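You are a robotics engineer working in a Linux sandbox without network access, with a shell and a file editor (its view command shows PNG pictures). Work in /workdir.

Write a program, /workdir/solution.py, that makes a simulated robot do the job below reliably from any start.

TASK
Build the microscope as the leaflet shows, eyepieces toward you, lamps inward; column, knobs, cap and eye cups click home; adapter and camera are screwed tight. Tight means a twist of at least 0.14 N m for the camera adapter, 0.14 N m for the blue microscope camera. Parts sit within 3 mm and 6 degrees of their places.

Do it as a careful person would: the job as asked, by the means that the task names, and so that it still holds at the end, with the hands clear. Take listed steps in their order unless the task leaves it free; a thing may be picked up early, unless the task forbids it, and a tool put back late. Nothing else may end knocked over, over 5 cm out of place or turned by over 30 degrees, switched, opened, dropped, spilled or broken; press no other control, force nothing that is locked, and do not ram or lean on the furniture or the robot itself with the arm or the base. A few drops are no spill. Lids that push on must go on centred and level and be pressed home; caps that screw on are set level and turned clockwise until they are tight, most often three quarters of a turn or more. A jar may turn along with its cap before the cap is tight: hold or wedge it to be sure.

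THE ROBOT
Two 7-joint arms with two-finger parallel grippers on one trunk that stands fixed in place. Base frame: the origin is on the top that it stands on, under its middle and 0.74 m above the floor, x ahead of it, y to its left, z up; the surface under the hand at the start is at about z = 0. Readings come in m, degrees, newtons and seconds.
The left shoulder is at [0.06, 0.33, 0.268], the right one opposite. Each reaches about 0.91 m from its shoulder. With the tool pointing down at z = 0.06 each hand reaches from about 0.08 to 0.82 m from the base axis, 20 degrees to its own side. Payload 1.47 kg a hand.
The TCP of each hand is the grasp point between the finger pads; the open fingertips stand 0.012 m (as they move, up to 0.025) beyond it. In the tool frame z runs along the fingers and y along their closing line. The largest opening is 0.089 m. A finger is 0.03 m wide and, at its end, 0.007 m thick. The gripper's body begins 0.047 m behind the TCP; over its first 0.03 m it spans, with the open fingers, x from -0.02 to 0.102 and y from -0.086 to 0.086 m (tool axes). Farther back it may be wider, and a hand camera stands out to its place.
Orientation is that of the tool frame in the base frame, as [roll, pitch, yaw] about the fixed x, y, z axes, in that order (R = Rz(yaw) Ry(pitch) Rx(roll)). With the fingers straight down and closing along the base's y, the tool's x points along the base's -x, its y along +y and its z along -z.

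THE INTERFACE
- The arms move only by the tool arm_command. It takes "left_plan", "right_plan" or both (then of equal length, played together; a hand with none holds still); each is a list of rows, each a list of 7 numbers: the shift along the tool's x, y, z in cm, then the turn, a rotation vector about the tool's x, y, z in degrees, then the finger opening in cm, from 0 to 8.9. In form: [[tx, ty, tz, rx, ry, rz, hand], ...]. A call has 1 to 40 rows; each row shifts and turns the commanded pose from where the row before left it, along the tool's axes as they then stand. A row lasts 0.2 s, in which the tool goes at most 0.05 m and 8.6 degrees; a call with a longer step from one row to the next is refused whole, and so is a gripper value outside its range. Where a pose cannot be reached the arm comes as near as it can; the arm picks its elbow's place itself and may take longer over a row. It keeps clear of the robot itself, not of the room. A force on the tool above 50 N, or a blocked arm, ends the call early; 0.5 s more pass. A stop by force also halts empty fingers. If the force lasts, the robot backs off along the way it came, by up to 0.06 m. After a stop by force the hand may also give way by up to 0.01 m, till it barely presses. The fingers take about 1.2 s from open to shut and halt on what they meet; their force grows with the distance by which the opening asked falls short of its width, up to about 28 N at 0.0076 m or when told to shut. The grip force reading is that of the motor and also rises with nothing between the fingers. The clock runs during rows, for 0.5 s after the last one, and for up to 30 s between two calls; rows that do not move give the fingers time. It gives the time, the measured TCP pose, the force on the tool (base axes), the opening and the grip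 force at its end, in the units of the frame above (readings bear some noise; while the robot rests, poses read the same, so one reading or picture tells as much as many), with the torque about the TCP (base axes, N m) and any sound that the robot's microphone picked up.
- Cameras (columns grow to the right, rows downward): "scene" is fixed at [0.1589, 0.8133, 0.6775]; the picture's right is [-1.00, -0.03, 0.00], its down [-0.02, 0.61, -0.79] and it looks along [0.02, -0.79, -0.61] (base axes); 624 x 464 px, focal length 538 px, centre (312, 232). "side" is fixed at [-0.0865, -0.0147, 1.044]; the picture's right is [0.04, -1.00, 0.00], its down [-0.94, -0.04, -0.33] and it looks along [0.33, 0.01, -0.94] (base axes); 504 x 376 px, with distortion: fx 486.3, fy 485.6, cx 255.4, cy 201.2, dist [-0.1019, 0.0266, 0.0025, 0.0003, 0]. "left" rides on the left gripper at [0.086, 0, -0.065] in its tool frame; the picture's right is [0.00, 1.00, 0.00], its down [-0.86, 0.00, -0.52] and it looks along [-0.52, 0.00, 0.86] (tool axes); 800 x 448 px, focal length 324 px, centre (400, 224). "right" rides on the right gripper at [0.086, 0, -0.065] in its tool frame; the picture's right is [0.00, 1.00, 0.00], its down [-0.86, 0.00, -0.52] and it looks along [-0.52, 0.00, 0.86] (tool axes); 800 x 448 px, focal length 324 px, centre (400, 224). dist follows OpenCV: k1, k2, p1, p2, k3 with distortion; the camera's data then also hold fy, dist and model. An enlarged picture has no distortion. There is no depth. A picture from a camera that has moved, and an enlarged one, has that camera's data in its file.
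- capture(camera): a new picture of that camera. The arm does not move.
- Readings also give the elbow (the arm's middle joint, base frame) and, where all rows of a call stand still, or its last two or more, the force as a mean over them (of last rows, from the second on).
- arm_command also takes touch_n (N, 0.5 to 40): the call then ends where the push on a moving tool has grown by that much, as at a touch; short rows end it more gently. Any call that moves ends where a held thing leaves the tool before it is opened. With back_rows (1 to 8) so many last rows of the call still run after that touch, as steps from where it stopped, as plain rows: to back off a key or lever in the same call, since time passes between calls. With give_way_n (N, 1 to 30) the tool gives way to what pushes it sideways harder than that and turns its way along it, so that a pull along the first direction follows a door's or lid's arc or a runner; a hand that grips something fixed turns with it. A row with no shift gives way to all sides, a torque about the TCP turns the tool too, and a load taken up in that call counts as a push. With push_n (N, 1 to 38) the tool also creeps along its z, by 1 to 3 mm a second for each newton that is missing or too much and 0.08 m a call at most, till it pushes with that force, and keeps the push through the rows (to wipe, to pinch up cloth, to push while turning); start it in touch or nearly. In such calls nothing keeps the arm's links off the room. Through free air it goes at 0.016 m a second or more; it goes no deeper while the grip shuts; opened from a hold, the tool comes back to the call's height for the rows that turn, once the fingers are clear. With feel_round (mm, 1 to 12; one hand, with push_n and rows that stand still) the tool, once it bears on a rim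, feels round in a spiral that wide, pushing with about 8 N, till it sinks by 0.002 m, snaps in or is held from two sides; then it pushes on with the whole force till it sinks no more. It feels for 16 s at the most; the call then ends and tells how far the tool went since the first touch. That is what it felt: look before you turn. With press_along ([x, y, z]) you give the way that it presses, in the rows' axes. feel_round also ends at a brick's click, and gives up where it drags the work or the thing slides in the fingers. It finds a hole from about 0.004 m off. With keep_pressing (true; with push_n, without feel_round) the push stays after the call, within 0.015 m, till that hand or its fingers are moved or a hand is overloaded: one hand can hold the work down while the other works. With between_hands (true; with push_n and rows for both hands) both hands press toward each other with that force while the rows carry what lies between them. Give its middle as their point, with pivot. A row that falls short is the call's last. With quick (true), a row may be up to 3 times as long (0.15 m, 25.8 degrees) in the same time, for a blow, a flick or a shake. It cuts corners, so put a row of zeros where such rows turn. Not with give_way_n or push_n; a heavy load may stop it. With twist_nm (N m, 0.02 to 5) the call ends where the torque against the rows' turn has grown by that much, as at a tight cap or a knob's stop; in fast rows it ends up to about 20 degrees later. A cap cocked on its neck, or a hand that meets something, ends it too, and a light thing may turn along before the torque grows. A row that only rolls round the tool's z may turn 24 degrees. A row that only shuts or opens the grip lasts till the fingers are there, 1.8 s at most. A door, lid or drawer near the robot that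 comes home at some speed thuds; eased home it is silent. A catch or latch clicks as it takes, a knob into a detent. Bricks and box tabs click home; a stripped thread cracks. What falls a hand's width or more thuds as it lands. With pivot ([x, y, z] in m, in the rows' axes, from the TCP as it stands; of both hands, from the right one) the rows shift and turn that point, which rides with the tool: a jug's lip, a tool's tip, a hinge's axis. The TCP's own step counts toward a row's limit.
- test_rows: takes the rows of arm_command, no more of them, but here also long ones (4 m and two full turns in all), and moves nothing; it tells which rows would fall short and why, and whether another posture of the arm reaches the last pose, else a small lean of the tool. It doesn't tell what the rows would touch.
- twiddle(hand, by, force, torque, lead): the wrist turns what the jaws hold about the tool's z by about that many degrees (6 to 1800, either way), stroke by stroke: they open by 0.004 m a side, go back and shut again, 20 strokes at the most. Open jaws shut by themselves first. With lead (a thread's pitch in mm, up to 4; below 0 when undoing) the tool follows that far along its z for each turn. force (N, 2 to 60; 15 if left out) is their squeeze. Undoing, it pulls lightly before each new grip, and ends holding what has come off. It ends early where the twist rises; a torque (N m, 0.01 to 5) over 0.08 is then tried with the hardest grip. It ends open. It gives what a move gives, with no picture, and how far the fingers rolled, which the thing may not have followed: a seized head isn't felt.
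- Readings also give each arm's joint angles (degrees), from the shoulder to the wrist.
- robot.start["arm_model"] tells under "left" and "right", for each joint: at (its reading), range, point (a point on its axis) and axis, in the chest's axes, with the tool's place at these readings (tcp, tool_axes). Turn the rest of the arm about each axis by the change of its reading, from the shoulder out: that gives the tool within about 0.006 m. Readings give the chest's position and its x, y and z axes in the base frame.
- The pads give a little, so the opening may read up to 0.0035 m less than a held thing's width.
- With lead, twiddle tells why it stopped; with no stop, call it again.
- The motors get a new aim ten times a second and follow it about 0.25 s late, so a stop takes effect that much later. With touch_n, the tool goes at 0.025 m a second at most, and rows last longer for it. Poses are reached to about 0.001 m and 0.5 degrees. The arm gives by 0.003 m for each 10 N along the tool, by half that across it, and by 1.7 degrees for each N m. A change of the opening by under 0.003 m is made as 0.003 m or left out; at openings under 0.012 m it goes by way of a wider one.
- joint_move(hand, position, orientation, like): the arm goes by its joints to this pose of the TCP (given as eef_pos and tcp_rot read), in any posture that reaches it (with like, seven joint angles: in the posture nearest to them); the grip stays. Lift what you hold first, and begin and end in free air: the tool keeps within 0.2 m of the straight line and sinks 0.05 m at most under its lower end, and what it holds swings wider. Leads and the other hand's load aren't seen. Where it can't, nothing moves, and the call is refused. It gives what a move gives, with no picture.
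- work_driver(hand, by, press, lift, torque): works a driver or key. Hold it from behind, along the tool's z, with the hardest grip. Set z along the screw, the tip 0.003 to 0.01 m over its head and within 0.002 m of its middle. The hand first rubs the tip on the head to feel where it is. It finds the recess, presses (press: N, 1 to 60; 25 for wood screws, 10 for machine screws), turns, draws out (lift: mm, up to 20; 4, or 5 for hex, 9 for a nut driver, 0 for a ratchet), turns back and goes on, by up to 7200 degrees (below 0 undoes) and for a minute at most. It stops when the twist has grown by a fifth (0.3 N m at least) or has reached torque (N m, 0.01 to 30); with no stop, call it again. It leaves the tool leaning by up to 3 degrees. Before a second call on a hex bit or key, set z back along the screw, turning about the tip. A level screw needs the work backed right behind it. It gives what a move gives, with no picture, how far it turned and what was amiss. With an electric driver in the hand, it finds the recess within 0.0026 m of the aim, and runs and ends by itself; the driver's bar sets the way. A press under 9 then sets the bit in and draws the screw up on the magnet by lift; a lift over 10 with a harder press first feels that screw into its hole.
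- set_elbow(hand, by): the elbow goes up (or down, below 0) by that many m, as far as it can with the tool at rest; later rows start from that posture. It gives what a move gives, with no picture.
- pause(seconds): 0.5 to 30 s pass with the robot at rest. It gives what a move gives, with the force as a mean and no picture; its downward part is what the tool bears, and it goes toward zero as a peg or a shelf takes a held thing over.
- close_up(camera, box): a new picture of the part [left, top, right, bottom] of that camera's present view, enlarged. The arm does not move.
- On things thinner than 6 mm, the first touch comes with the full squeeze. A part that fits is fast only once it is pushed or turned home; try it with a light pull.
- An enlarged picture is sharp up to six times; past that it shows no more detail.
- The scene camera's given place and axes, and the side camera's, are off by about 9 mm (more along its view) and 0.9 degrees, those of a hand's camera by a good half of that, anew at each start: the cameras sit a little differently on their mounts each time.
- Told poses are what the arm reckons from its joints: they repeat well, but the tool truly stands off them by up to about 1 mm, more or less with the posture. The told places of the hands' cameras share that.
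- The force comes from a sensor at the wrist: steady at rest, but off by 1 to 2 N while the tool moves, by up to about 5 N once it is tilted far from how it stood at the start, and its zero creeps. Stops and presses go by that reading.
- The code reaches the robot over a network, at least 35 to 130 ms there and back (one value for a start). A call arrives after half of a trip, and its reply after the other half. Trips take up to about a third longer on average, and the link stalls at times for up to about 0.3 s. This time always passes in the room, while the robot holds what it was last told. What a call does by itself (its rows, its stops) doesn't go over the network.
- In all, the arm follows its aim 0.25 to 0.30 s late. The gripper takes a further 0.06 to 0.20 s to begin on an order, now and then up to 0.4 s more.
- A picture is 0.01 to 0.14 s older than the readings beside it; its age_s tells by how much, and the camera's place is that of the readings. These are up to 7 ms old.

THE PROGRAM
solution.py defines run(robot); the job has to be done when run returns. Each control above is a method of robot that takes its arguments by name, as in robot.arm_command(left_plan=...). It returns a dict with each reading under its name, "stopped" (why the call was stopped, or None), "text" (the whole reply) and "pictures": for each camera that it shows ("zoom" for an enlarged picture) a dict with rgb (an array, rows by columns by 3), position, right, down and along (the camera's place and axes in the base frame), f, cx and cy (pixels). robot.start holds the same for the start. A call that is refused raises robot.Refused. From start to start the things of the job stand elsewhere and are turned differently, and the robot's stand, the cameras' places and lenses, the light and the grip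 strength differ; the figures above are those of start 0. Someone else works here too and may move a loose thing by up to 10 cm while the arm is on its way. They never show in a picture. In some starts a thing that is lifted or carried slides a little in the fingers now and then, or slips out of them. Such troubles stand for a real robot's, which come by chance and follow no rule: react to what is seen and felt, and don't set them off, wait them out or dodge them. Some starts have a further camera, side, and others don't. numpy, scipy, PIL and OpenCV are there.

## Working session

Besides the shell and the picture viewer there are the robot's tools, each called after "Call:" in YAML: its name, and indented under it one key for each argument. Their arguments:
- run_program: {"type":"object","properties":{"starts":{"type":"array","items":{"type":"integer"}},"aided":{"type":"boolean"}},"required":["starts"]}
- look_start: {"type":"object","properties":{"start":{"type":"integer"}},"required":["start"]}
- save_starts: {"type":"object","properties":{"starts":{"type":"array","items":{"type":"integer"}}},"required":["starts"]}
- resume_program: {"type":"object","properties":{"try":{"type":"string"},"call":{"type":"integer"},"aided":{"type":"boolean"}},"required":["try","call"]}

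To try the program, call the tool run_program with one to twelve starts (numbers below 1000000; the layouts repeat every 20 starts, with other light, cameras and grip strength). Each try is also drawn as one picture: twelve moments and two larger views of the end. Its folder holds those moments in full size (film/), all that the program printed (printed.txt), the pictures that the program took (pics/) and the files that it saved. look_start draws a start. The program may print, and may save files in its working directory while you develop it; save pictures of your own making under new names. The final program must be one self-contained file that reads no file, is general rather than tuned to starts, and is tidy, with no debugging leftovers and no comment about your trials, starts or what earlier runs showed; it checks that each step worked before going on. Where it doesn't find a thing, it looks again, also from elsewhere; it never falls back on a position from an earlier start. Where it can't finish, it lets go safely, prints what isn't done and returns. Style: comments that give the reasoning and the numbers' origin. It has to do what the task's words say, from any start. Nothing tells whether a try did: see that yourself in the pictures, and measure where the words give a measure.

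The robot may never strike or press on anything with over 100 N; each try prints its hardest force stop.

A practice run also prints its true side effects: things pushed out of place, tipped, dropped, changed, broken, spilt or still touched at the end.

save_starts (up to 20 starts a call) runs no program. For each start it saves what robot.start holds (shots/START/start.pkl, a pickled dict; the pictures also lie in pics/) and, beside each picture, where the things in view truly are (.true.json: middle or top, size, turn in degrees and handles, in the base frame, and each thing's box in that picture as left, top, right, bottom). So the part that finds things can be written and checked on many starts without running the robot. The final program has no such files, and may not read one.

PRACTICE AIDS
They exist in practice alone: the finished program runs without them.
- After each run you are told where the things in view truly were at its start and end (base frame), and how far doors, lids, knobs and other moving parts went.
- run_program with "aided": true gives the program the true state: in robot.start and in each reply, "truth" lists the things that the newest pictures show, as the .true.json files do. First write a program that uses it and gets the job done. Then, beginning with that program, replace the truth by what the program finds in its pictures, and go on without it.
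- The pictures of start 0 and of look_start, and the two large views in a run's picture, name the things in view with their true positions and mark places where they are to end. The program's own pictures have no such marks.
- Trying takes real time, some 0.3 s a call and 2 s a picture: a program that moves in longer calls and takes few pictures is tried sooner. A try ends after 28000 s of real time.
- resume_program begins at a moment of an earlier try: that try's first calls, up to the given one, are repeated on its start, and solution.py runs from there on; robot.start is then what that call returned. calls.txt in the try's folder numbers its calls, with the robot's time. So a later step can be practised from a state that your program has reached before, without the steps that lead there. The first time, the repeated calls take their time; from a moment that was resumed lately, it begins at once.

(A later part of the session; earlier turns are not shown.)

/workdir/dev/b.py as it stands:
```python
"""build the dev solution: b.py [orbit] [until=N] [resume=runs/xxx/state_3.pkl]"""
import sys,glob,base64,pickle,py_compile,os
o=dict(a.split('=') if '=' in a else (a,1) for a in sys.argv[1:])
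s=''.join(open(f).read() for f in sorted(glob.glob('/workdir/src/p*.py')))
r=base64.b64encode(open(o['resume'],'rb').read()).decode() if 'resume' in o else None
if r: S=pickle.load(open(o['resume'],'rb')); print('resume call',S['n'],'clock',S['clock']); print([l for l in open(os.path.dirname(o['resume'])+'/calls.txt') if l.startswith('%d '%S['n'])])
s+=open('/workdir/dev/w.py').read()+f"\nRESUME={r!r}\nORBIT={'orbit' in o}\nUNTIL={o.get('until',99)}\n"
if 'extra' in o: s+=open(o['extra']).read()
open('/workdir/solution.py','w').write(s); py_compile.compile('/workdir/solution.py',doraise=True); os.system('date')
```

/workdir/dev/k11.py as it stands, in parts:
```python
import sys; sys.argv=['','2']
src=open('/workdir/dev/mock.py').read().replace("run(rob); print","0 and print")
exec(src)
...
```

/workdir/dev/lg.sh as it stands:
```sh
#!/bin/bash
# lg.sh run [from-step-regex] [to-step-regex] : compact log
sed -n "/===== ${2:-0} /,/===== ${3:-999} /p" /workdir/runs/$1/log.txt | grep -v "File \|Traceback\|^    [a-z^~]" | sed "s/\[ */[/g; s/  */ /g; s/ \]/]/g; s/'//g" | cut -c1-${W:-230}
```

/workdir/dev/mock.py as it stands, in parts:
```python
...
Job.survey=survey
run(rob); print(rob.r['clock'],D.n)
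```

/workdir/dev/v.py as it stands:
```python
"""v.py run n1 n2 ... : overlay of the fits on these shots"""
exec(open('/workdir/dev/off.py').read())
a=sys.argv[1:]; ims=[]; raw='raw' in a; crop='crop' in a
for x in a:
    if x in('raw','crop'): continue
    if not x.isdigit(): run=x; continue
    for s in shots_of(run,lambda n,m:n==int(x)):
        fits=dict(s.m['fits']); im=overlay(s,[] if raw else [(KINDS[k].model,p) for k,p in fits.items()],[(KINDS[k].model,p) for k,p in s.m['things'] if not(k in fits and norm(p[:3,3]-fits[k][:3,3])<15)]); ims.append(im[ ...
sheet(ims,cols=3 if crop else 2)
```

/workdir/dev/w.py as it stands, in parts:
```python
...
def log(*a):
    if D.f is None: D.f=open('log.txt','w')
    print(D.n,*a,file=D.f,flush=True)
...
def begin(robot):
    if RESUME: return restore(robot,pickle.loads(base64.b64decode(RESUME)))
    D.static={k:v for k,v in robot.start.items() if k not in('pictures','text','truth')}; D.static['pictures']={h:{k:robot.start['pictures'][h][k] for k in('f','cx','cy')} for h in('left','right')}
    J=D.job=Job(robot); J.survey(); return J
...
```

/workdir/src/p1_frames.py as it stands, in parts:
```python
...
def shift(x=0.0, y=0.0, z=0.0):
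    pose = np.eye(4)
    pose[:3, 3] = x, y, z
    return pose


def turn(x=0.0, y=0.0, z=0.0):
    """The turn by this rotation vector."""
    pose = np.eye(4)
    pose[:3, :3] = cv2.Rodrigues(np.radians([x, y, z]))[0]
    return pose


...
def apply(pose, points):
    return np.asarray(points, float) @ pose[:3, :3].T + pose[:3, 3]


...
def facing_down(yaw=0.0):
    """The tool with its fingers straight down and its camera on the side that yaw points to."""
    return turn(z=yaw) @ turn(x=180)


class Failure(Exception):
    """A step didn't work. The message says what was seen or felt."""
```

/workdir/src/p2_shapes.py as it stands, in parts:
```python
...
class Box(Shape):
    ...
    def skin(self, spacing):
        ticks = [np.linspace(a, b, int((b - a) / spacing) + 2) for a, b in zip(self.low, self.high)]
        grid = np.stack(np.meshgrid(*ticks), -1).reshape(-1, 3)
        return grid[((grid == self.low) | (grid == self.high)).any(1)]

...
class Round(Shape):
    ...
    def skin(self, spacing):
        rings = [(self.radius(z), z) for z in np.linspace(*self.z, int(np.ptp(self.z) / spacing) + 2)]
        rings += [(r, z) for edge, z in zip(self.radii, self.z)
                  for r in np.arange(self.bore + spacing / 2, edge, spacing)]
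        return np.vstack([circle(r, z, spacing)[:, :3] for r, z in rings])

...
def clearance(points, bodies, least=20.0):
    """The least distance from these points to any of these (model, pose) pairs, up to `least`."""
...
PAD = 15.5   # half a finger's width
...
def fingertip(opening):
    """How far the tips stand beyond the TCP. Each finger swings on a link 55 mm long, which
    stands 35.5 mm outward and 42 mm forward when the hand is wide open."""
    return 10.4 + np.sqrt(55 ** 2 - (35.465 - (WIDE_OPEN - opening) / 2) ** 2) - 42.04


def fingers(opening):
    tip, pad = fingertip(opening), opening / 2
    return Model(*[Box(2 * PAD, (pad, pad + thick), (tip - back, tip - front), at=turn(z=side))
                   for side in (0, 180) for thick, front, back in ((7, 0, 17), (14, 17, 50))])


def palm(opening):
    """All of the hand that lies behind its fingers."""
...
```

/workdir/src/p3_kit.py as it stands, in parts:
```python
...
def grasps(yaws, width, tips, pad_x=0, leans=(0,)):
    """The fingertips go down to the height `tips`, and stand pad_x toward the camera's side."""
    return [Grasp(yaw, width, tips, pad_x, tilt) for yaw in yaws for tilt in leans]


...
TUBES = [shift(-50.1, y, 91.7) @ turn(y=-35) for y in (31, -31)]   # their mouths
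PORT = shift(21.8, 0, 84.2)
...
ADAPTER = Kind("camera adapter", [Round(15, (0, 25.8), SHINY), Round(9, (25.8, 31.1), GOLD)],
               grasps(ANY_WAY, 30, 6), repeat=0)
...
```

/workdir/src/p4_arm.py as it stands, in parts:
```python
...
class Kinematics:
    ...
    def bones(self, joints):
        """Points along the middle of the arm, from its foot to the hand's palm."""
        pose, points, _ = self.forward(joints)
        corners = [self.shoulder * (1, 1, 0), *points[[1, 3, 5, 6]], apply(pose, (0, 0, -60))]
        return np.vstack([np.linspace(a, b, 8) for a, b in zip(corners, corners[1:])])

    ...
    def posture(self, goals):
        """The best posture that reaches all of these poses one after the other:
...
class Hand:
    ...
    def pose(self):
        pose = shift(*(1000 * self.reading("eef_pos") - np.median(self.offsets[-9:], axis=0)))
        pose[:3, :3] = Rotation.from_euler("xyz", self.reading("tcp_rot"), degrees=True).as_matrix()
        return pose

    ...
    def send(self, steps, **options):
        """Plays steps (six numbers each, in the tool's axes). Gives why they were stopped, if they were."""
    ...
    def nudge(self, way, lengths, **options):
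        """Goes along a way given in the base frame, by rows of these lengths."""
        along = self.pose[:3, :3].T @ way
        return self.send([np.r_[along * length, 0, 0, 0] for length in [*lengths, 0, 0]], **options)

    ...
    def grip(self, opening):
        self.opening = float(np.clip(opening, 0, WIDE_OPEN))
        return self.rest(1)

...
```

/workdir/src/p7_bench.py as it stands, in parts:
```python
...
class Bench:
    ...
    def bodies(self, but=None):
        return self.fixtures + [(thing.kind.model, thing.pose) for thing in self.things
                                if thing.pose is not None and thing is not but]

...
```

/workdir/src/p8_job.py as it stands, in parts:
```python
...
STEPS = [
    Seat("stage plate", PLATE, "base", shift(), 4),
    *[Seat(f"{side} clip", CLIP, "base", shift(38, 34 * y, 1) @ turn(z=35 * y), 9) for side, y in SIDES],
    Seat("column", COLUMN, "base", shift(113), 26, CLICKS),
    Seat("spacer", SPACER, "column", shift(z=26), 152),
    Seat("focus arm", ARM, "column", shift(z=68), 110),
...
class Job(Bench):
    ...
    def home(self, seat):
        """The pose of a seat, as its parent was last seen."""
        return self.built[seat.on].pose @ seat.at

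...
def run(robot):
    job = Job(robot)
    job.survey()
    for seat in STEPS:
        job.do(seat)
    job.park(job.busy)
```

```bash
cd /workdir; W=150 bash dev/lg.sh 020_start0 7 8 | sed -n '/^22[4-9]/,$p' | sed 's/M \[[^]]*\] w0.0//' ; W=170 bash dev/lg.sh 020_start0 9 13 | grep "=====\|out \|heard\|feel\|HOLD" ; W=200 bash dev/lg.sh 020_start0 13
```

```text
224 r 1 t482 p [430.7 -359.8 400.3] y0 F [-0.4 0. -0.2]  
225 r swing t485 p [344.3 -30.2 167.2] y-89 F [-1.1 -0.9 0.6]  q [19 -16 21 150 50 37 90] 
226 l 4 t486 p [342.3 167.6 125.4] y90 F [0. 0.4 0.2]  
227 l 14 {touch_n: 2} t489 p [342.3 160.7 125.3] y90 F [0.2 0.5 0.]  [TOUCH]
228 r 4 t490 p [343.3 10.3 126.4] y-89 F [-1.1 -1. 0.6]  
229 r 14 {touch_n: 2} t493 p [343.7 17.9 126.4] y-89 F [-1.1 -1.4 0.7]  [TOUCH]
230 l 3 t494 p [342.3 160.5 125.4] y90 F [0.2 3. 0.4]  
230 r 3 t494 p [343.7 17.8 126.4] y-89 F [-1.1 -1.4 0.5]  
231 l 3 t495 p [342.3 160.4 125.4] y90 F [0. 4. -0.1]  
231 r 3 t495 p [343.8 18.1 126.4] y-89 F [-1.7 -5.4 1.6]  
232 l 3 t496 p [342.3 160.2 125.4] y90 F [-0.3 6.3 0.3]  
232 r 3 t496 p [343.8 18. 126.4] y-89 F [-1.7 -5.5 1.6]  
233 l 3 t498 p [342.4 160. 125.4] y90 F [-0.6 8.9 0.5]  
233 r 3 t498 p [343.8 18.1 126.3] y-89 F [-2.3 -7.9 2.3]  
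234 l 3 t499 p [342.5 160. 125.4] y90 F [-0.5 8.9 0.7]  
234 r 3 t499 p [343.8 18.2 126.3] y-89 F [-2.7 -10. 3.3]  
235 l 3 t500 p [342.5 159.8 125.5] y90 F [-1.1 11.9 1.]  
235 r 3 t500 p [343.9 18.2 126.3] y-89 F [-2.7 -10.1 3.2]  
236 l 3 t502 p [342.5 159.8 125.4] y90 F [-1. 12. 0.9]  
236 r 3 t502 p [343.9 18.4 126.1] y-89 F [-3.1 -12. 3.8]  
237 l 3 t503 p [342.5 159.6 125.4] y90 F [-1.1 14.4 1.1]  
237 r 3 t503 p [344.1 18.5 125.9] y-89 F [-3.5 -14.1 4.4]  
238 l 3 t504 p [342.7 159. 125.1] y90 F [-0.9 16.1 0.7]  
238 r 3 t504 p [344. 18.8 126.] y-89 F [-3.6 -15.6 3.8]  
239 l 3 t505 p [342.6 158.6 125.4] y90 F [-2.6 16.5 2.3]  [heard: snap]
239 r 3 t505 p [343.9 19. 125.9] y-89 F [-3.5 -15.9 3.6]  [heard: snap]
240 l 3 t507 p [342.5 158.5 125.5] y90 F [-2. 17.6 2.]  [heard: snap]
240 r 3 t507 p [344. 19.4 126.1] y-89 F [-3.9 -17.3 4.6]  [heard: snap]
241 l 9 t509 p [341.5 194.4 125.7] y90 F [0.4 0.4 0.]  
241 r 9 t509 p [344.2 -15.3 126.9] y-89 F [-1. -0.8 0.6]  
241 ===== 8 column cap real 367
266 ===== 9 left lamp real 468
281 HOLD 281 [0.94, 0.94, 0.65, 0.55] moved [-0.3 0.1 -0.1 0. 0.1 -0.]
283 out 21.0 off [-0.5 0.9 21.]
284 out -0.1 off [0.1 -0.5 -0.1]
287 ===== 10 right lamp real 554
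300 HOLD 300 [0.91, 0.9, 0.63, 0.53] moved [-0.2 -0.1 0.1 0.1 -0.1 -0.]
302 out 21.5 off [0.4 0.7 21.5]
303 out -0.1 off [-0.5 0.7 -0.1]
306 ===== 11 objective real 627
322 HOLD 322 [0.88, 0.89, 0.59, 0.35] moved [0.1 -0.1 -0.3 -0.1 -0.2 0.]
324 out 43.3 off [0.1 -0.3 43.3]
325 out -1.0 off [0.9 1.3 -1.]
328 ===== 12 head real 686
342 HOLD 342 [0.76, 0.81, 0.5, 0.33] moved [0.2 -0. -0.1 0. 0.1 -0.]
344 out 25.7 off [-0.3 0.1 25.7]
345 out 0.9 off [0.3 -0.2 0.9]
348 ===== 13 camera adapter real 734
348 ===== 13 camera adapter real 734
348 CHOSE right lean 0 w 30 yaw -180 turn 30 1.8s
349 r 1 t717 p [276.9 89.2 253.5] y1 F [-0.2 0. -0.2] M [0.0, -0.02, 0.01] w43.7 
350 r swing t721 p [297. 3.6 333.8] y90 F [0. 0. -0.1] M [0.0, 0.01, 0.0] w43.7 q [49 -13 5 113 2 80 -37] 
351 r swing t724 p [315.3 -83.4 103.7] y-180 F [0.1 0.1 -0.1] M [-0.02, 0.03, 0.01] w43.7 q [48 -10 -4 151 -1 39 -135] 
352 SEE camera adapter [352] True met [0.94] moved [1.8 -0.1 -0.2 -0. 0. 0.] at [316.6 -83.4 4.3 -0. 0. 0.2]
353 r 18 {touch_n: 6} t728 p [316.6 -83.2 33.3] y-180 F [-0.3 0. 0.1] M [0.02, -0.04, 0.01] w43.7 
354 SEE camera adapter [354] True met [0.9] moved [0.5 -0.2 0.4 -0. 0. 0.] at [317.2 -83.5 4.7 -0. 0. 0.2]
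354 SEE camera adapter [352, 354] True met [0.89] moved [-1. 0.2 0.7 -0. 0. 0.] at [316.1 -83.4 5.4 -0. 0. 0.2]
355 r 1 t730 p [316.7 -83.1 33.5] y-180 F [-0.1 0.3 0.2] M [0.0, -0.01, 0.0] w30.1 
356 r 4 {touch_n: 25} t732 p [316.4 -82.9 41.7] y-180 F [-0.2 -0.1 -0.3] M [0.02, -0.03, 0.01] w30.1 
357 r 5 t734 p [316.2 -82.9 121.] y-180 F [-0.1 0. -0.6] M [0.01, -0.01, 0.01] w30.1 
358 r swing t736 p [281.6 90. 332.7] y-149 F [-0.1 -0.2 -0.4] M [0.04, -0.02, 0.0] w30.1 q [56 -1 6 101 0 80 -149] 
359 SEE microscope head [359] True met [0.89] moved [0.2 0.1 -0.5 -0.2 0. -0.2] at [261.1 88.2 123.1 -0.3 -0.5 1.]
360 r 3 t737 p [281.8 89.9 326.3] y-149 F [0.1 0. -0.5] M [0.0, 0.02, 0.01] w30.1 
361 r 16 {touch_n: 6} t741 p [281.8 88.7 259.6] y-149 F [0. 0.1 -0.2] M [0.0, 0.01, 0.01] w30.1 
362 SEE microscope head [359, 362] True met [0.85] moved [0.4 0. -0.4 -0.1 0.4 -0.] at [260.8 88.1 122.8 -0.4 -0.2 1.]
362 HOLD 362 [0.94, 0.95, 0.34, 0.47] moved [-0.5 -0. -0. 0. -0.4 -0.]
363 r 5 {touch_n: 5} t743 p [282.8 89.8 251.4] y-149 F [-0.2 0.1 -0.6] M [-0.01, -0.03, 0.01] w30.1 
364 r 6 {touch_n: 5} t745 p [282.5 88.7 244.4] y-149 F [-0.2 0.1 -0.6] M [-0.01, -0.02, 0.01] w30.1 
365 r 16 {touch_n: 4} t747 p [282.3 89.1 239.6] y-149 F [-0.3 -0.3 0.4] M [0.05, -0.03, 0.02] w30.1 [TOUCH]
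366 r 39 {push_n: 5, twist_nm: 0.22000000000000003} t756 p [282.4 89.5 238.6] y-101 F [-1.2 -1.7 4.1] M [-0.04, -0.02, 0.03] w29.7 q [52 1 10 114 0 66 164] 
367 r 5 t758 p [282.3 89.4 238.6] y-101 F [-0.6 -0.8 2.4] M [0.02, -0.07, 0.01] w29.7 
368 r 1 t759 p [282.4 89.6 237.6] y-101 F [0. -0.1 -0.1] M [0.02, 0.01, 0.02] w50.0 
369 r 14 t762 p [282.7 89.5 237.4] y169 F [-0.1 0.2 -0.2] M [-0.01, -0.01, 0.01] w50.0 
370 r 1 t764 p [282.7 89.4 237.5] y169 F [0.1 0. 0.1] M [0.0, 0.02, 0.0] w30.1 
371 r 33 {push_n: 5, twist_nm: 0.22000000000000003} t771 p [281.1 90.2 228.1] y-95 F [-2.7 -0.6 4.5] M [0.04, 0.05, 0.03] w29.0 q [46 2 16 115 0 64 158] [heard: pop]
372 r 5 t773 p [281. 89.8 228.3] y-95 F [-2.4 0.2 2.8] M [0.1, 0.0, 0.04] w29.0 
373 r 1 t774 p [282. 88.6 227.1] y-95 F [0.1 -0.1 -0.2] M [0.02, 0.01, 0.01] w49.3 
374 r 14 t777 p [281.7 89.1 226.9] y175 F [-0.1 0. -0.3] M [0.01, -0.01, 0.01] w49.3 
375 r 1 t779 p [281.6 88.8 226.9] y175 F [-0.2 -1. -0.1] M [0.06, 0.0, 0.01] w29.0 
376 r 34 {push_n: 5, twist_nm: 0.22000000000000003} t786 p [281.9 90.1 226.3] y-97 F [-0.5 0.8 5.2] M [-0.05, -0.1, 0.03] w29.0 q [42 2 20 116 -1 63 160] 
377 r 5 t788 p [282. 89.9 226.4] y-97 F [-0.4 1.8 3.] M [0.07, -0.11, 0.0] w29.0 
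378 r 1 t789 p [282. 88.9 224.5] y-97 F [-0.1 -0.1 -0.1] M [0.02, 0.01, 0.0] w49.3 
379 r 14 t793 p [281.9 88.9 224.] y173 F [0. -0.2 -0.1] M [0.03, 0.0, 0.01] w49.3 
380 r 1 t794 p [281.9 88.7 223.7] y173 F [-0.1 -0.8 -0.1] M [0.06, 0.0, 0.02] w29.0 
381 r 34 {push_n: 5, twist_nm: 0.22000000000000003} t802 p [281.3 89.2 222.8] y-87 F [0.9 -1.7 2.9] M [-0.16, -0.17, -0.04] w29.0 q [39 2 23 116 -1 64 150] [heard: snap, stopped in row 34 (right hand)
382 r 1 t804 p [280.6 89.4 222.8] y-87 F [0.2 -0.2 -0.1] M [0.04, 0.03, 0.02] w41.3 
383 r 5 t805 p [280.4 90. 293.] y-86 F [0.1 -0.2 0.] M [0.03, 0.02, 0.02] w41.3 
384 SEE camera adapter [384] True met [0.54, 0.29, 0.56, 0.39, 0.24] moved [1.1 0.7 1.4 -0. 0.6 -0.] at [280.4 90. 196.1 -0.7 0.9 93.4]
384 ===== 14 camera real 914
384 CHOSE right lean 0 w 42 yaw -93 turn 180 0.5s
385 r 1 t807 p [280.2 89.9 292.8] y-86 F [0.1 -0.2 0.] M [0.03, 0.02, 0.01] w56.3 
386 r swing t810 p [337.6 -264.3 113.3] y-93 F [0.3 -0.1 -0.1] M [0.02, 0.05, 0.01] w56.3 q [-5 -28 20 163 14 45 96] 
387 SEE microscope camera [387] True met [1.0] moved [1.6 0.1 -0.9 0. 0. -0.3] at [339. -264.2 3.9 0. 0. -3.6]
388 r 17 {touch_n: 6} t814 p [339.3 -263.7 42.1] y-94 F [0.1 -0.2 0.] M [0.03, 0.02, 0.02] w56.3 
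389 SEE microscope camera [389] True met [0.85] moved [0.3 0.5 0.1 -0. 0. -0.5] at [339.3 -263.7 4. 0. 0. -4.1]
389 SEE microscope camera [387, 389] True met [0.84, 0.64, 0.66, 0.56, 0.61] moved [-0.2 -0.4 0.2 0. -0. 0.4] at [339. -264.1 4.2 0. -0. -3.8]
390 r 1 t817 p [339.3 -263.7 42.2] y-94 F [0.2 -0.2 0.3] M [0.03, 0.04, 0.01] w42.0 
391 r 4 {touch_n: 25} t818 p [339.2 -263.9 50.4] y-94 F [0.2 -0.1 -1.] M [0.02, 0.05, 0.01] w42.0 
392 r 4 t820 p [338.9 -264.1 90.3] y-94 F [0.2 -0.2 -1.] M [0.03, 0.04, 0.01] w42.0 
393 r swing t825 p [281.6 93.7 356.] y-177 F [0. -0.2 -1.1] M [0.03, 0.0, 0.01] w42.0 q [44 1 19 94 0 86 -121] 
394 SEE camera adapter [394] False met [0.2, 0.21, 0.21, 0.18, 0.29] moved [-0. 0. 0. -0. 0. -0.] at [280.4 90. 196.1 -0.7 0.9 93.4]
 D.step=seat.name; save(J,i); log(=====,i,seat.name,real %.0f%(time.time()-t0)); J.do(seat)
 ~~~~^^^^^^
<run_path>.Failure: the camera adapter isnt where it was
```

```bash
cd /workdir; grep -n "^381 \|^371 " runs/020_start0/log.txt | cut -c150-500; python3 dev/v.py 020_start0 359 362 384 394; ls runs/020_start0/pics | tail -5
```

```text
 2  16 115   0  64 158] ['heard: pop']
9   2  23 116  -1  64 150] ['heard: snap', 'stopped in row 34 (right hand): the torque grew by the amount asked; the commanded pose is now the measured one']
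433_zoom.png
436_zoom.json
436_zoom.png
441_zoom.json
441_zoom.pngTraceback (most recent call last):
  File "/workdir/dev/v.py", line 7, in <module>
    for s in shots_of(run,lambda n,m:n==int(x)):
             ~~~~~~~~^^^^^^^^^^^^^^^^^^^^^^^^^^
  File "<string>", line 32, in shots_of
  File "<string>", line 42, in __init__
  File "<string>", line 15, in __init__
AttributeError: 'FH' object has no attribute 'focal'
```

View /workdir/pics/a.png

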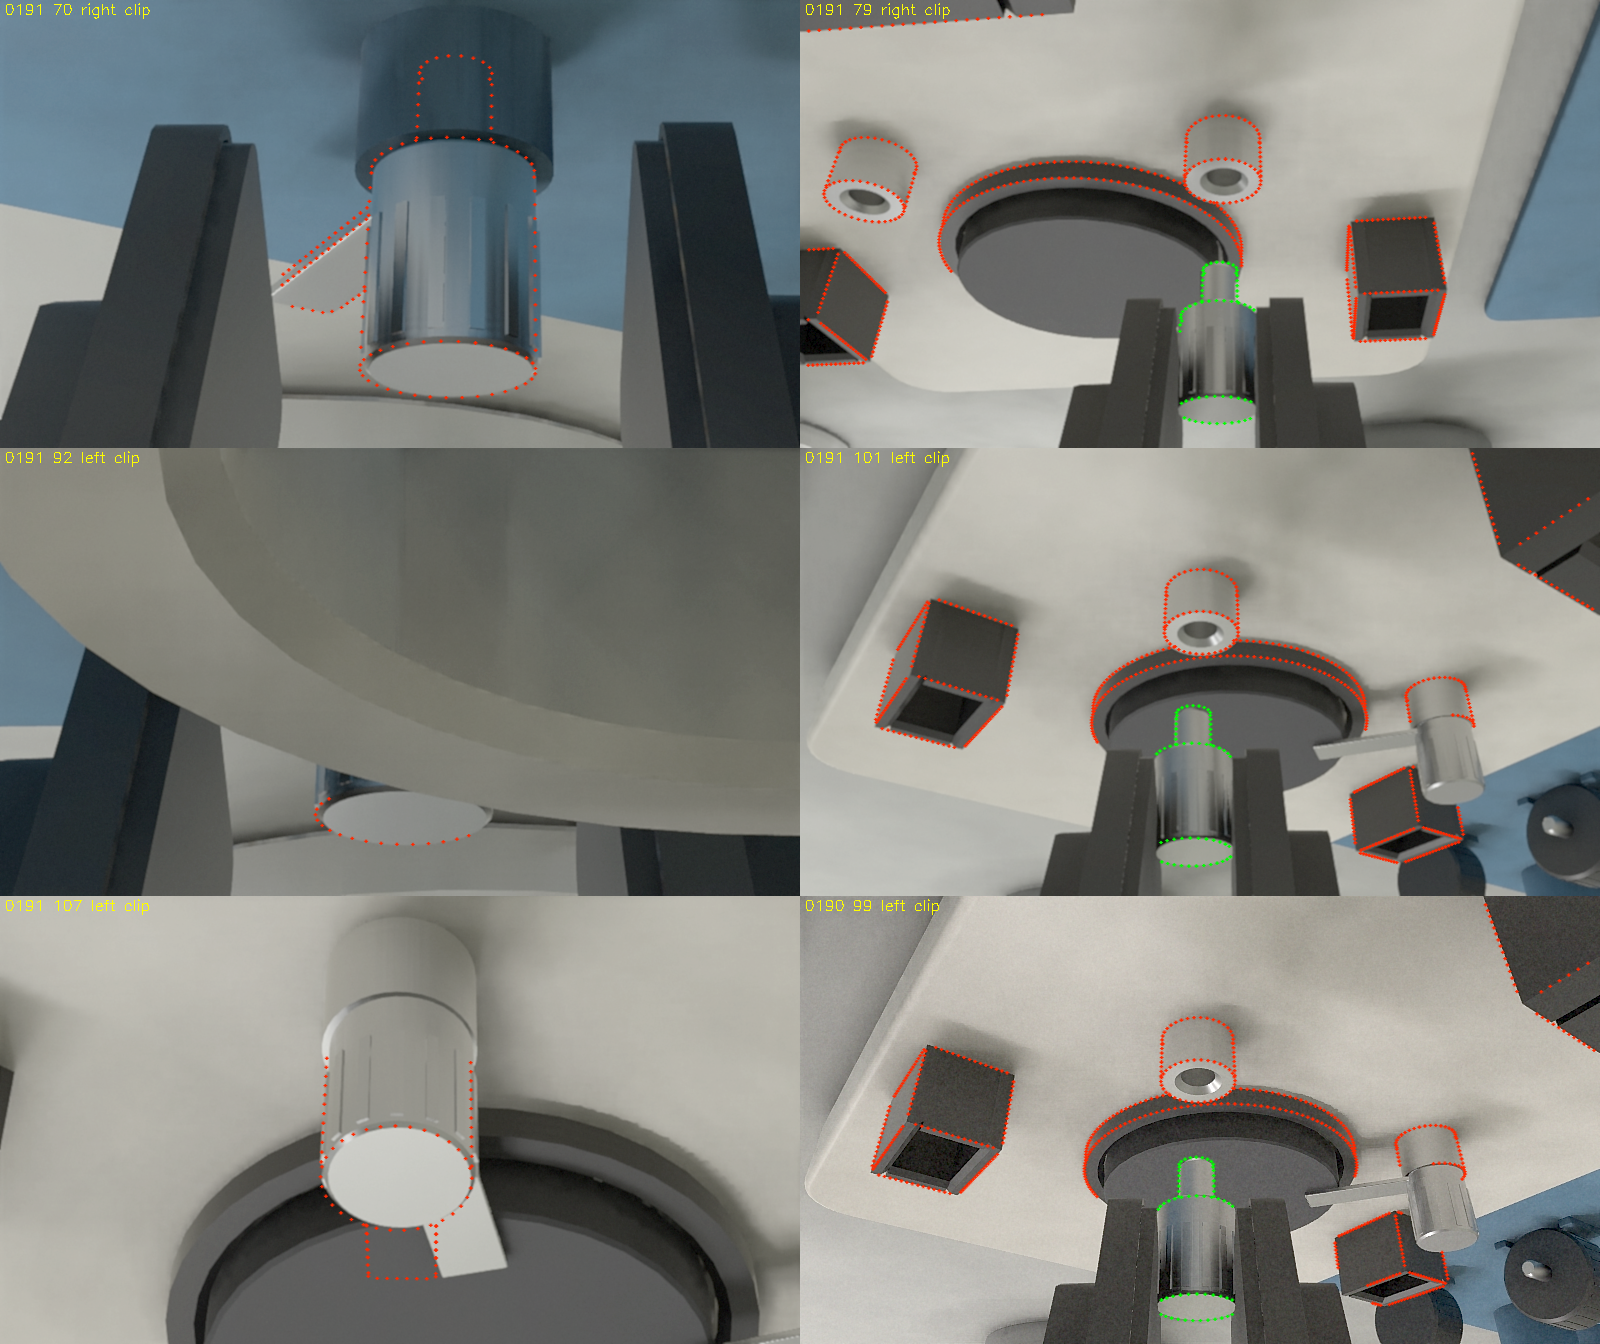

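```bash
cd /workdir; cat dev/off.py dev/v.py; ls runs/020_start0/pics | grep png | tr '\n' ' '; tail -3 runs/020_start0/calls.txt
```

```text
"""offline: load saved shots"""
import pickle,time,json,glob,os,sys
for f in('p1_frames','p2_shapes','p3_kit','p4_arm','p5_vision','p6_search'): exec(open(f'/workdir/src/{f}.py').read())
np.set_printoptions(suppress=True,linewidth=200,precision=2)
CAL={'left':np.array([-0.592, -1.092, 8.14, 0.417, -0.067, 0.08]),'right':np.array([4.872, -4.027, 5.565, 0.172, -0.309, -0.26])}
class FH:
    def __init__(s,n,w,m): s.name,s.width,s.mount,s.part=n,w,m,None
def load(f,hand=None,width=88.9):
    d=json.load(open(f+'.json')); d['rgb']=cv2.imread(f+'.png')[...,::-1]; n=d.get('hand',hand)
    s=Shot(d,FH(n,d.get('width',width),np.array(d['mount']) if 'mount' in d else MOUNT@twist(CAL[n]))); s.rgb=d['rgb']; s.name=os.path.basename(f); s.d=d; return s
def overlay(shot,items,others=(),g=.6):
    im=(255*(shot.rgb/255.)**g).astype('u1').copy()
    for k,(m,p) in enumerate(items):
        q=inv(shot.camera)@p; P,_=shot.outline(m,q,[*others,*[x for x in items if x[1] is not p and x[0].solids]])
        for u in shot.pixels(apply(q,P)): cv2.circle(im,tuple(np.round(u*16).astype(int)),18,[(255,40,0),(0,255,0),(255,0,255),(255,255,0)][k%4],-1,cv2.LINE_AA,4)
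    cv2.putText(im,shot.name,(4,14),0,.5,(255,255,0)); return im
def sheet(ims,out='/workdir/pics/a.png',cols=2,sc=1):
    ims=[cv2.resize(i,None,fx=sc,fy=sc,interpolation=cv2.INTER_AREA) for i in ims]; H=max(i.shape[0] for i in ims); W=max(i.shape[1] for i in ims)
    ims=[np.pad(i,((0,H-i.shape[0]),(0,W-i.shape[1]),(0,0))) for i in ims]
    while len(ims)%cols: ims.append(ims[0]*0)
    cv2.imwrite(out,np.vstack([np.hstack(ims[i:i+cols]) for i in range(0,len(ims),cols)])[...,::-1])

KINDS={k.name:k for k in KIT}
def shots_of(run,want=lambda n,m:True):
    M=pickle.load(open(f'/workdir/runs/{run}/meta.pkl','rb')); o=[]
    FS=sorted([f for f in glob.glob(f'/workdir/runs/{run}/pics/*.json') if '/000_' not in f and 'true' not in f],key=lambda f:int(os.path.basename(f).split('_')[0]))[-len(M):]
    assert len(FS)==len(M),(len(FS),len(M))
    for (n,m),f in zip(M.items(),FS):
        if not want(n,m): continue
        f=f[:-5]; d=json.load(open(f+'.json')); d['rgb']=cv2.imread(f+'.png')[...,::-1]; h=FH(m['hand'],m['width'],m['mount'])
        if m['held']: h.part=type('T',(),dict(kind=KINDS[m['held'][0]])); h.hold=m['held'][1]
        s=Shot(d,h); s.rgb=d['rgb']; s.name='%s %d %s'%(run[:3]+run[9:],n,m['step']); s.m=m; s.n=n; s.bodies=lambda but,m=m:[(KINDS[k].model,p) for k,p in m['things'] if not(k==but[0] and norm(p[:3,3]-but[1][:3,3])<15)]; o.append(s)
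    return o
"""v.py run n1 n2 ... : overlay of the fits on these shots"""
exec(open('/workdir/dev/off.py').read())
a=sys.argv[1:]; ims=[]; raw='raw' in a; crop='crop' in a
for x in a:
    if x in('raw','crop'): continue
    if not x.isdigit(): run=x; continue
    for s in shots_of(run,lambda n,m:n==int(x)):
        fits=dict(s.m['fits']); im=overlay(s,[] if raw else [(KINDS[k].model,p) for k,p in fits.items()],[(KINDS[k].model,p) for k,p in s.m['things'] if not(k in fits and norm(p[:3,3]-fits[k][:3,3])<15)]); ims.append(im[:,130:670] if crop else im)
sheet(ims,cols=3 if crop else 2)
183_zoom.png 187_zoom.png 190_zoom.png 195_zoom.png 198_zoom.png 208_zoom.png 212_zoom.png 214_zoom.png 221_zoom.png 224_zoom.png 230_zoom.png 237_zoom.png 239_zoom.png 246_zoom.png 249_zoom.png 255_zoom.png 284_zoom.png 286_zoom.png 292_zoom.png 296_zoom.png 305_zoom.png 310_zoom.png 312_zoom.png 318_zoom.png 321_zoom.png 328_zoom.png 331_zoom.png 333_zoom.png 338_zoom.png 341_zoom.png 348_zoom.png 352_zoom.png 354_zoom.png 361_zoom.png 365_zoom.png 371_zoom.png 375_zoom.png 377_zoom.png 382_zoom.png 386_zoom.png 392_zoom.png 396_zoom.png 398_zoom.png 404_zoom.png 407_zoom.png 430_zoom.png 433_zoom.png 436_zoom.png 441_zoom.png 392 820.0 s arm_command
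393 825.1 s joint_move
394 825.2 s close_up
```

```bash
cd /workdir; sed -i 's/s.name,s.width,s.mount,s.part=n,w,m,None/s.name,s.width,s.mount,s.part,s.focal,s.half=n,w,m,None,324,np.array([400,224])/' dev/off.py; python3 dev/v.py 020_start0 359 362 384 394 raw
```

```text
(no output)
```

View /workdir/pics/a.png

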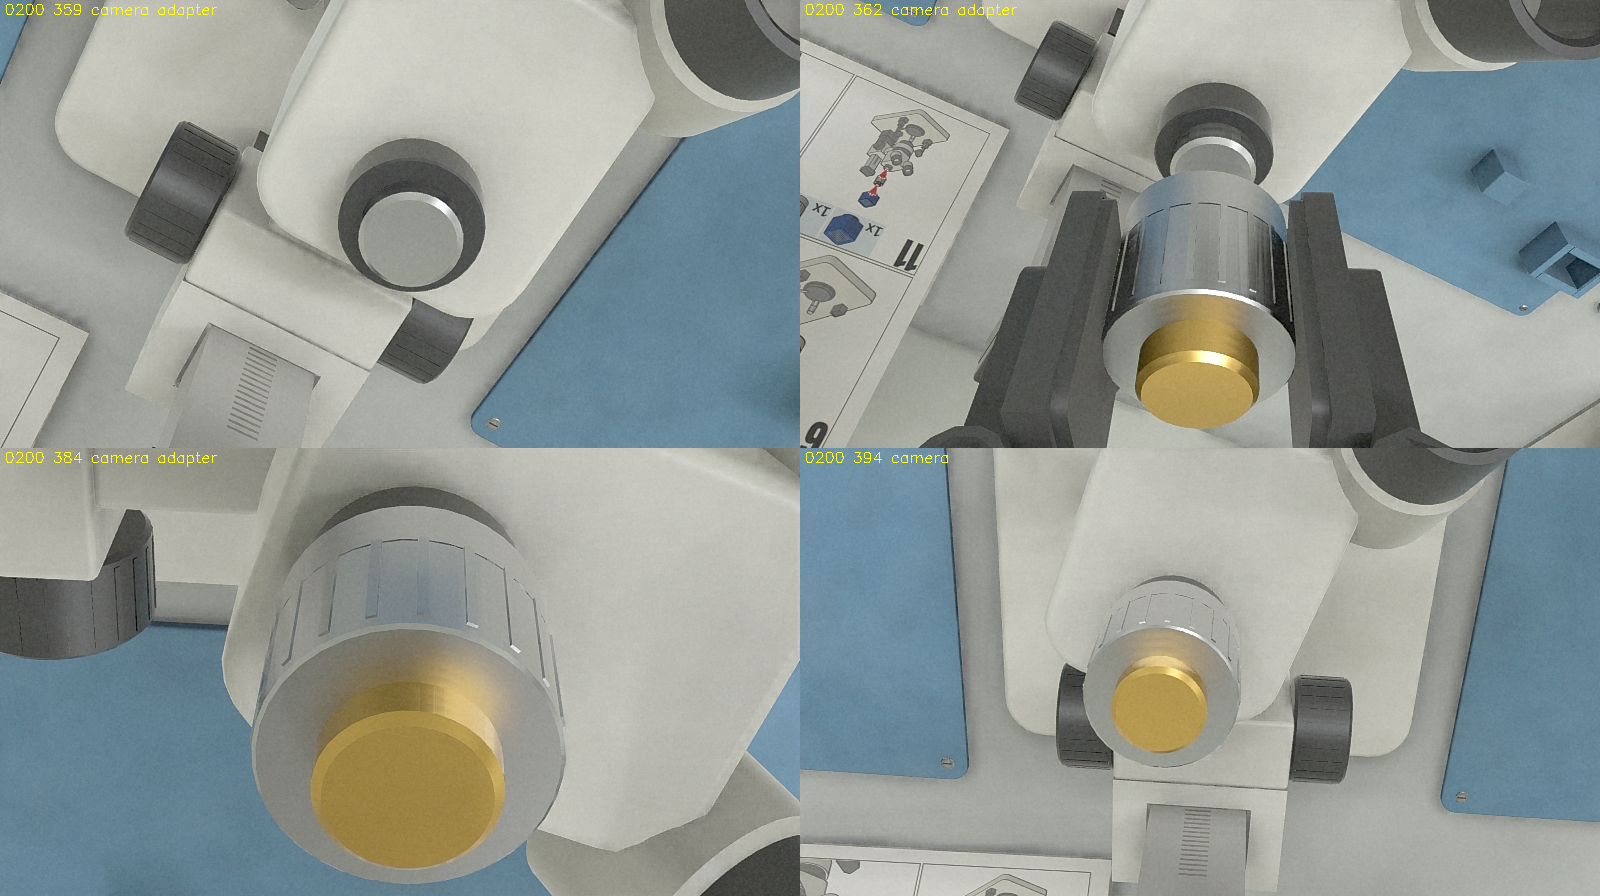

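```bash
cd /workdir; cat > dev/x5.py <<'E'
def screw(self,hand,seat,way):
    hand.nudge(-way,[1]*14,touch_n=2.5)
    def scene(): self.link.robot.close_up(camera='scene',box=[250,160,390,264])
    log('SCENE')
    for stroke in range(3):
        while hand.chain.stroke(hand.joints)>45:
            st=hand.send([(0,0,0,0,0,8)]*4,push_n=2,twist_nm=0.06)
            if st:
                log('TIGHTISH')
                for t in(0.08,0.1,0.12,0.15):
                    hand.send([(0,0,0,0,0,1.5)]*16,twist_nm=t)
                raise Failure('end')
        hand.grip(42); hand.send([(0,0,0,0,0,-22.5)]*12+[np.zeros(6)]*2); hand.grip(0)
    raise Failure('end2')
Job.screw=screw
E
python3 dev/b.py resume=runs/020_start0/state_13.pkl extra=dev/x5.py
```

```text
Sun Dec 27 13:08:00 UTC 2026
resume call 348 clock 713.0
['348 713.1 s close_up\n']
```

Call:
resume_program:
  try: "020_start0"
  call: 348

```text
start 0: the program ran to its end; ended at 807 s after 52 calls; force stops 0; side effects: ms adapter is still touched; picture: runs/021_start0/film.png
truly, at the start (base frame, m): stage plate middle [0.199, 0.269, 0.009], turned -99.0 degrees; stage clip middle [0.203, 0.335, 0.019], turned -90.0 degrees; stage clip middle [0.203, 0.39, 0.019], turned -90.0 degrees; spot lamp middle [0.272, -0.158, 0.045], turned -90.0 degrees; spot lamp middle [0.272, -0.224, 0.045], turned -90.0 degrees; height spacer middle [0.272, 0.239, 0.025], turned -91.0 degrees; focus arm middle [0.34, 0.314, 0.026], turned -90.0 degrees; objective lens middle [0.381, -0.056, 0.03], turned -87.0 degrees; microscope head middle [0.379, -0.178, 0.056], turned -90.0 degrees; eyepiece middle [0.198, -0.148, 0.03], turned -90.0 degrees; eyepiece middle [0.198, -0.214, 0.03], turned -90.0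 degrees; microscope column middle [0.37, 0.402, 0.093], turned -90.0 degrees; focus knob middle [0.19, -0.075, 0.021], turned 0.0 degrees; focus knob middle [0.256, -0.065, 0.021], turned 0.0 degrees; column cap middle [0.348, 0.223, 0.011], turned -83.0 degrees; rubber eye cup middle [0.209, -0.273, 0.013], turned -88.0 degrees
truly, at the end (base frame, m): stage plate middle [0.26, 0.09, 0.029], turned -100.0 degrees; stage clip middle [0.288, 0.117, 0.038], turned -55.0 degrees; stage clip middle [0.289, 0.063, 0.038], turned -125.0 degrees; spot lamp middle [0.254, 0.148, 0.065], turned -90.0 degrees; spot lamp middle [0.254, 0.033, 0.065], turned 90.0 degrees; height spacer middle [0.373, 0.09, 0.071], turned -89.0 degrees; focus arm middle [0.31, 0.089, 0.113], turned -89.0 degrees; objective lens middle [0.26, 0.089, 0.119], turned -88.0 degrees; microscope head middle [0.248, 0.089, 0.173], turned -90.0 degrees; eyepiece middle [0.198, -0.148, 0.03], turned -90.0 degrees; eyepiece middle [0.198, -0.214, 0.03], turned -90.0 degrees; microscope column middle [0.373, 0.09, 0.113], turned -89.0 degrees; focus knob middle [0.343, 0.058, 0.114], turned -180.0 degrees; focus knob middle [0.343, 0.121, 0.114], turned -179.0 degrees; column cap middle [0.373, 0.09, 0.201], turned -90.0 degrees; rubber eye cup middle [0.209, -0.273, 0.013], turned -88.0 degrees
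FAILED camera adapter Failure('end2')
```

```bash
cd /workdir; W=200 bash dev/lg.sh 021_start0 13 | sed -n '/^36[4-9]/,$p' | sed 's/q \[[^]]*\]//'
```

```text
364 r 6 {touch_n: 5} t743 p [282.1 89.7 244.8] y-149 F [-0.1 0. -0.4] M [0.01, 0.0, 0.01] w30.1 
365 r 16 {touch_n: 2.5} t745 p [281.8 89.3 239.8] y-149 F [-1.1 -0.6 -0.3] M [-0.06, -0.06, 0.0] w30.1 [TOUCH]
365 SCENE
366 r 4 {push_n: 2, twist_nm: 0.06} t747 p [281.9 89.4 239.7] y179 F [-0.6 -1.1 2.7] M [0.02, 0.0, 0.04] w30.1  
367 r 4 {push_n: 2, twist_nm: 0.06} t748 p [281.9 89.5 239.7] y147 F [-0.9 -1.2 2.4] M [0.04, -0.02, 0.04] w30.1  
368 r 4 {push_n: 2, twist_nm: 0.06} t750 p [282.3 89.6 239.6] y115 F [0.3 -0.2 0.5] M [0.07, -0.19, 0.04] w30.1  
369 r 4 {push_n: 2, twist_nm: 0.06} t751 p [282.3 89.5 239.5] y83 F [1.4 -0.9 2.5] M [0.02, -0.28, 0.01] w30.1  
370 r 4 {push_n: 2, twist_nm: 0.06} t753 p [281.9 89.1 239.4] y51 F [-0.1 -0.2 0.2] M [-0.04, -0.18, 0.03] w30.1  
371 r 4 {push_n: 2, twist_nm: 0.06} t755 p [281.8 89.2 239.1] y19 F [-0.2 -0.8 2.4] M [0.01, 0.03, 0.03] w30.1  
372 r 4 {push_n: 2, twist_nm: 0.06} t757 p [281.8 89.5 239.1] y-13 F [0. 0.2 0.8] M [0.22, -0.03, 0.02] w29.7  
373 r 4 {push_n: 2, twist_nm: 0.06} t758 p [282.4 90.3 239.2] y-45 F [-0.3 -0.4 2.1] M [0.17, -0.05, 0.01] w29.7  
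374 r 4 {push_n: 2, twist_nm: 0.06} t761 p [282.2 89.6 238.7] y-77 F [0.8 0.4 0.1] M [0.14, -0.23, 0.03] w29.7  
375 r 1 t762 p [281.7 89.6 238.3] y-77 F [-0.1 0.1 -0.2] M [0.0, 0.0, 0.01] w42.0 
376 r 14 t766 p [281.6 89.7 238.5] y-167 F [-0.1 0.2 0.] M [-0.02, -0.01, 0.01] w42.0 
377 r 1 t767 p [281.7 89.5 238.5] y-167 F [0.2 -0.8 0.1] M [-0.01, 0.0, 0.01] w29.7 
378 r 4 {push_n: 2, twist_nm: 0.06} t769 p [281.8 89.8 238.4] y161 F [-0.6 -1.4 2.8] M [0.03, -0.01, 0.04] w29.7  
379 r 4 {push_n: 2, twist_nm: 0.06} t770 p [282.2 90.1 238.4] y129 F [0.2 -0.5 0.4] M [0.1, -0.15, 0.05] w29.7  
380 r 4 {push_n: 2, twist_nm: 0.06} t772 p [282.2 89.8 238.2] y97 F [0.6 0.5 2.] M [0.08, -0.22, 0.04] w29.7  
381 r 4 {push_n: 2, twist_nm: 0.06} t774 p [282.1 89.5 238.] y65 F [-0.5 -0.7 2.6] M [-0.01, -0.13, 0.03] w29.7  
382 r 4 {push_n: 2, twist_nm: 0.06} t775 p [281.9 89.3 237.9] y33 F [-0.1 -0.1 0.5] M [0.04, -0.03, 0.01] w29.7  
383 r 4 {push_n: 2, twist_nm: 0.06} t777 p [281.9 89.5 237.8] y1 F [-0.8 -1.5 2.7] M [0.07, -0.01, 0.04] w29.7  
384 r 4 {push_n: 2, twist_nm: 0.06} t778 p [282.1 89.8 237.8] y-31 F [-0.5 -1.4 2.5] M [0.1, -0.01, 0.04] w29.7  
385 r 4 {push_n: 2, twist_nm: 0.06} t780 p [282.4 89.9 237.6] y-63 F [0.9 -1.3 2.2] M [0.08, -0.14, 0.04] w29.7  
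386 r 4 {push_n: 2, twist_nm: 0.06} t782 p [282.4 89.8 237.4] y-95 F [0.5 -1.1 2.4] M [0.05, -0.22, 0.04] w29.7  
387 r 1 t783 p [282.1 89.6 237.] y-95 F [-0.1 -0.1 0.] M [0.02, -0.01, 0.01] w41.6 
388 r 14 t786 p [282.1 89.6 236.7] y175 F [0. -0.2 -0.1] M [0.03, 0.0, 0.01] w41.6 
389 r 1 t788 p [282.2 89.5 236.7] y175 F [-0.1 -0.7 0.1] M [0.04, 0.01, 0.01] w29.7 
390 r 4 {push_n: 2, twist_nm: 0.06} t790 p [282.2 89.6 236.6] y143 F [-0.6 -1.5 2.6] M [0.09, 0.0, 0.04] w29.7  
391 r 4 {push_n: 2, twist_nm: 0.06} t791 p [282.1 89.5 236.5] y111 F [1. -0.6 0.6] M [0.11, -0.18, 0.02] w29.7  
392 r 4 {push_n: 2, twist_nm: 0.06} t793 p [282. 89.2 236.3] y79 F [1. -0.9 0.5] M [0.04, -0.23, 0.01] w29.7  
393 r 4 {push_n: 2, twist_nm: 0.06} t795 p [282. 89.3 236.2] y47 F [-0.5 -1.1 2.9] M [0.0, -0.07, 0.03] w29.7  
394 r 4 {push_n: 2, twist_nm: 0.06} t796 p [282.1 89.3 236.1] y15 F [-0.2 -0.9 2.5] M [0.07, 0.04, 0.02] w29.7  
395 r 4 {push_n: 2, twist_nm: 0.06} t798 p [282. 89.8 236.2] y-17 F [-0.3 -0.8 2.5] M [0.19, 0.03, 0.01] w29.7  
396 r 4 {push_n: 2, twist_nm: 0.06} t800 p [282.2 90. 236.1] y-49 F [-0.4 -1.2 2.6] M [0.06, -0.02, 0.05] w29.7  
397 r 4 {push_n: 2, twist_nm: 0.06} t801 p [282.5 90.1 236.] y-81 F [0.8 -0.8 2.4] M [0.16, -0.15, 0.02] w29.7  
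398 r 1 t802 p [282.2 89.5 235.2] y-81 F [0. -0.2 -0.2] M [0.03, 0.0, 0.01] w41.6 
399 r 14 t806 p [281.7 89.2 235.5] y-171 F [0.1 -0.1 -0.1] M [0.03, 0.03, 0.02] w41.6 
400 r 1 t807 p [281.7 89.1 235.5] y-171 F [0.1 -0.5 0.1] M [0.06, 0.03, -0.01] w29.7 
 D.step=seat.name; save(J,i); log(=====,i,seat.name,real %.0f%(time.time()-t0)); J.do(seat)
 ~~~~^^^^^^
<run_path>.Failure: end2
```

```bash
cd /workdir; cat > dev/k12.py <<'E'
import sys; sys.argv=['','0']
src=open('/workdir/dev/mock.py').read().replace("run(rob); print","0 and print")
exec(src)
J=begin(rob)
for s in STEPS[:13]:
    t=[t for t in J.things if t.kind is s.kind and t.parent is None][0]; t.pose=J.home(s); t.parent=J.built[s.on]; J.built[s.name]=t
head=J.built['head']; L,R_=J.hands
g=ADAPTER.grasps[0]; pts=np.vstack([fingers(45).skin(6),palm(45).skin(10)])
sw=np.vstack([apply(head.pose@PORT@turn(z=a)@g.tool,pts) for a in range(0,360,10)])
rb=R_.chain.bones(R_.chain.posture([head.pose@PORT@g.tool])[1][0]); L.chain.neighbour=rb
spot=apply(head.pose@TUBES[0],(0,15.4,-10))
for yaw in(90,75,60,45):
  for l in(55,65,75,85):
    T=shift(*spot)@facing_down(yaw)@turn(y=-l)@shift(PAD,0,-fingertip(0))
    P=L.chain.posture([shift(0,40,0)@T,T]); b=[(palm(0),T),(fingers(0),T)]
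    own=np.vstack([fingers(0).skin(2)])
    print(yaw,l,T[:3,2].round(2),'swept %.0f'%clearance(sw,b,60),'tips %.1f'%clearance(apply(T,own),J.bodies()),'palm %.0f'%clearance(apply(T,palm(0).skin(8)),J.bodies(),60),P and (round(P[0],1),P[1][1].round()))
E
python3 dev/b.py; python3 dev/k12.py
```

```text
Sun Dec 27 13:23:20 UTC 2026
90 55 [ 0.  -0.8 -0.6] swept 9 tips 0.0 palm 26 (np.float64(24.9), array([-38., -75.,  20., 178.,  64., 111.,  56.]))
90 65 [-0.  -0.9 -0.4] swept 24 tips -0.0 palm 26 (np.float64(102.0), array([-68., -76.,  40., 178.,  72., 136.,  35.]))
90 75 [-0.  -1.  -0.3] swept 39 tips 0.0 palm 26 (np.float64(46.2), array([-65., -55.,  40., 179.,  70., 126.,  26.]))
90 85 [-0.  -1.  -0.1] swept 43 tips -0.6 palm 26 (np.float64(12.0), array([-47., -27.,  20., 178.,  65., 106.,  20.]))
75 55 [-0.2 -0.8 -0.6] swept -0 tips -0.8 palm 45 (np.float64(29.3), array([-30., -50.,  20., 168.,  57., 101.,  43.]))
75 65 [-0.2 -0.9 -0.4] swept 11 tips -0.8 palm 47 (np.float64(23.0), array([-34., -39.,  20., 168.,  58., 102.,  34.]))
75 75 [-0.2 -0.9 -0.3] swept 28 tips -0.8 palm 48 (np.float64(17.8), array([-37., -26.,  20., 168.,  59., 102.,  26.]))
75 85 [-0.3 -1.  -0.1] swept 42 tips -2.1 palm 45 (np.float64(13.3), array([-19., -11.,   0., 166.,  57.,  99.,  20.]))
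60 55 [-0.4 -0.7 -0.6] swept -7 tips -2.5 palm 45 (np.float64(37.3), array([ -1., -31.,   0., 159.,  45.,  89.,  42.]))
60 65 [-0.5 -0.8 -0.4] swept 2 tips -2.5 palm 46 (np.float64(29.9), array([ -5., -22.,   0., 158.,  48.,  93.,  34.]))
60 75 [-0.5 -0.8 -0.3] swept 19 tips -2.5 palm 44 (np.float64(23.5), array([ -8., -11.,   0., 157.,  50.,  97.,  27.]))
60 85 [-0.5 -0.9 -0.1] swept 35 tips -3.5 palm 39 (np.float64(18.2), array([-10.,  -0.,   0., 155.,  51., 102.,  20.]))
45 55 [-0.6 -0.6 -0.6] swept -17 tips -4.2 palm 34 (np.float64(48.7), array([  5., -20.,   0., 150.,  39.,  92.,  36.]))
45 65 [-0.6 -0.6 -0.4] swept -6 tips -4.2 palm 31 (np.float64(40.1), array([  2., -11.,   0., 148.,  42.,  96.,  30.]))
45 75 [-0.7 -0.7 -0.3] swept 14 tips -4.2 palm 28 (np.float64(32.3), array([ -1.,  -1.,   0., 146.,  44., 101.,  25.]))
45 85 [-0.7 -0.7 -0.1] swept 19 tips -4.5 palm 26 (np.float64(25.5), array([ -2.,   8.,   0., 144.,  45., 106.,  20.]))
```

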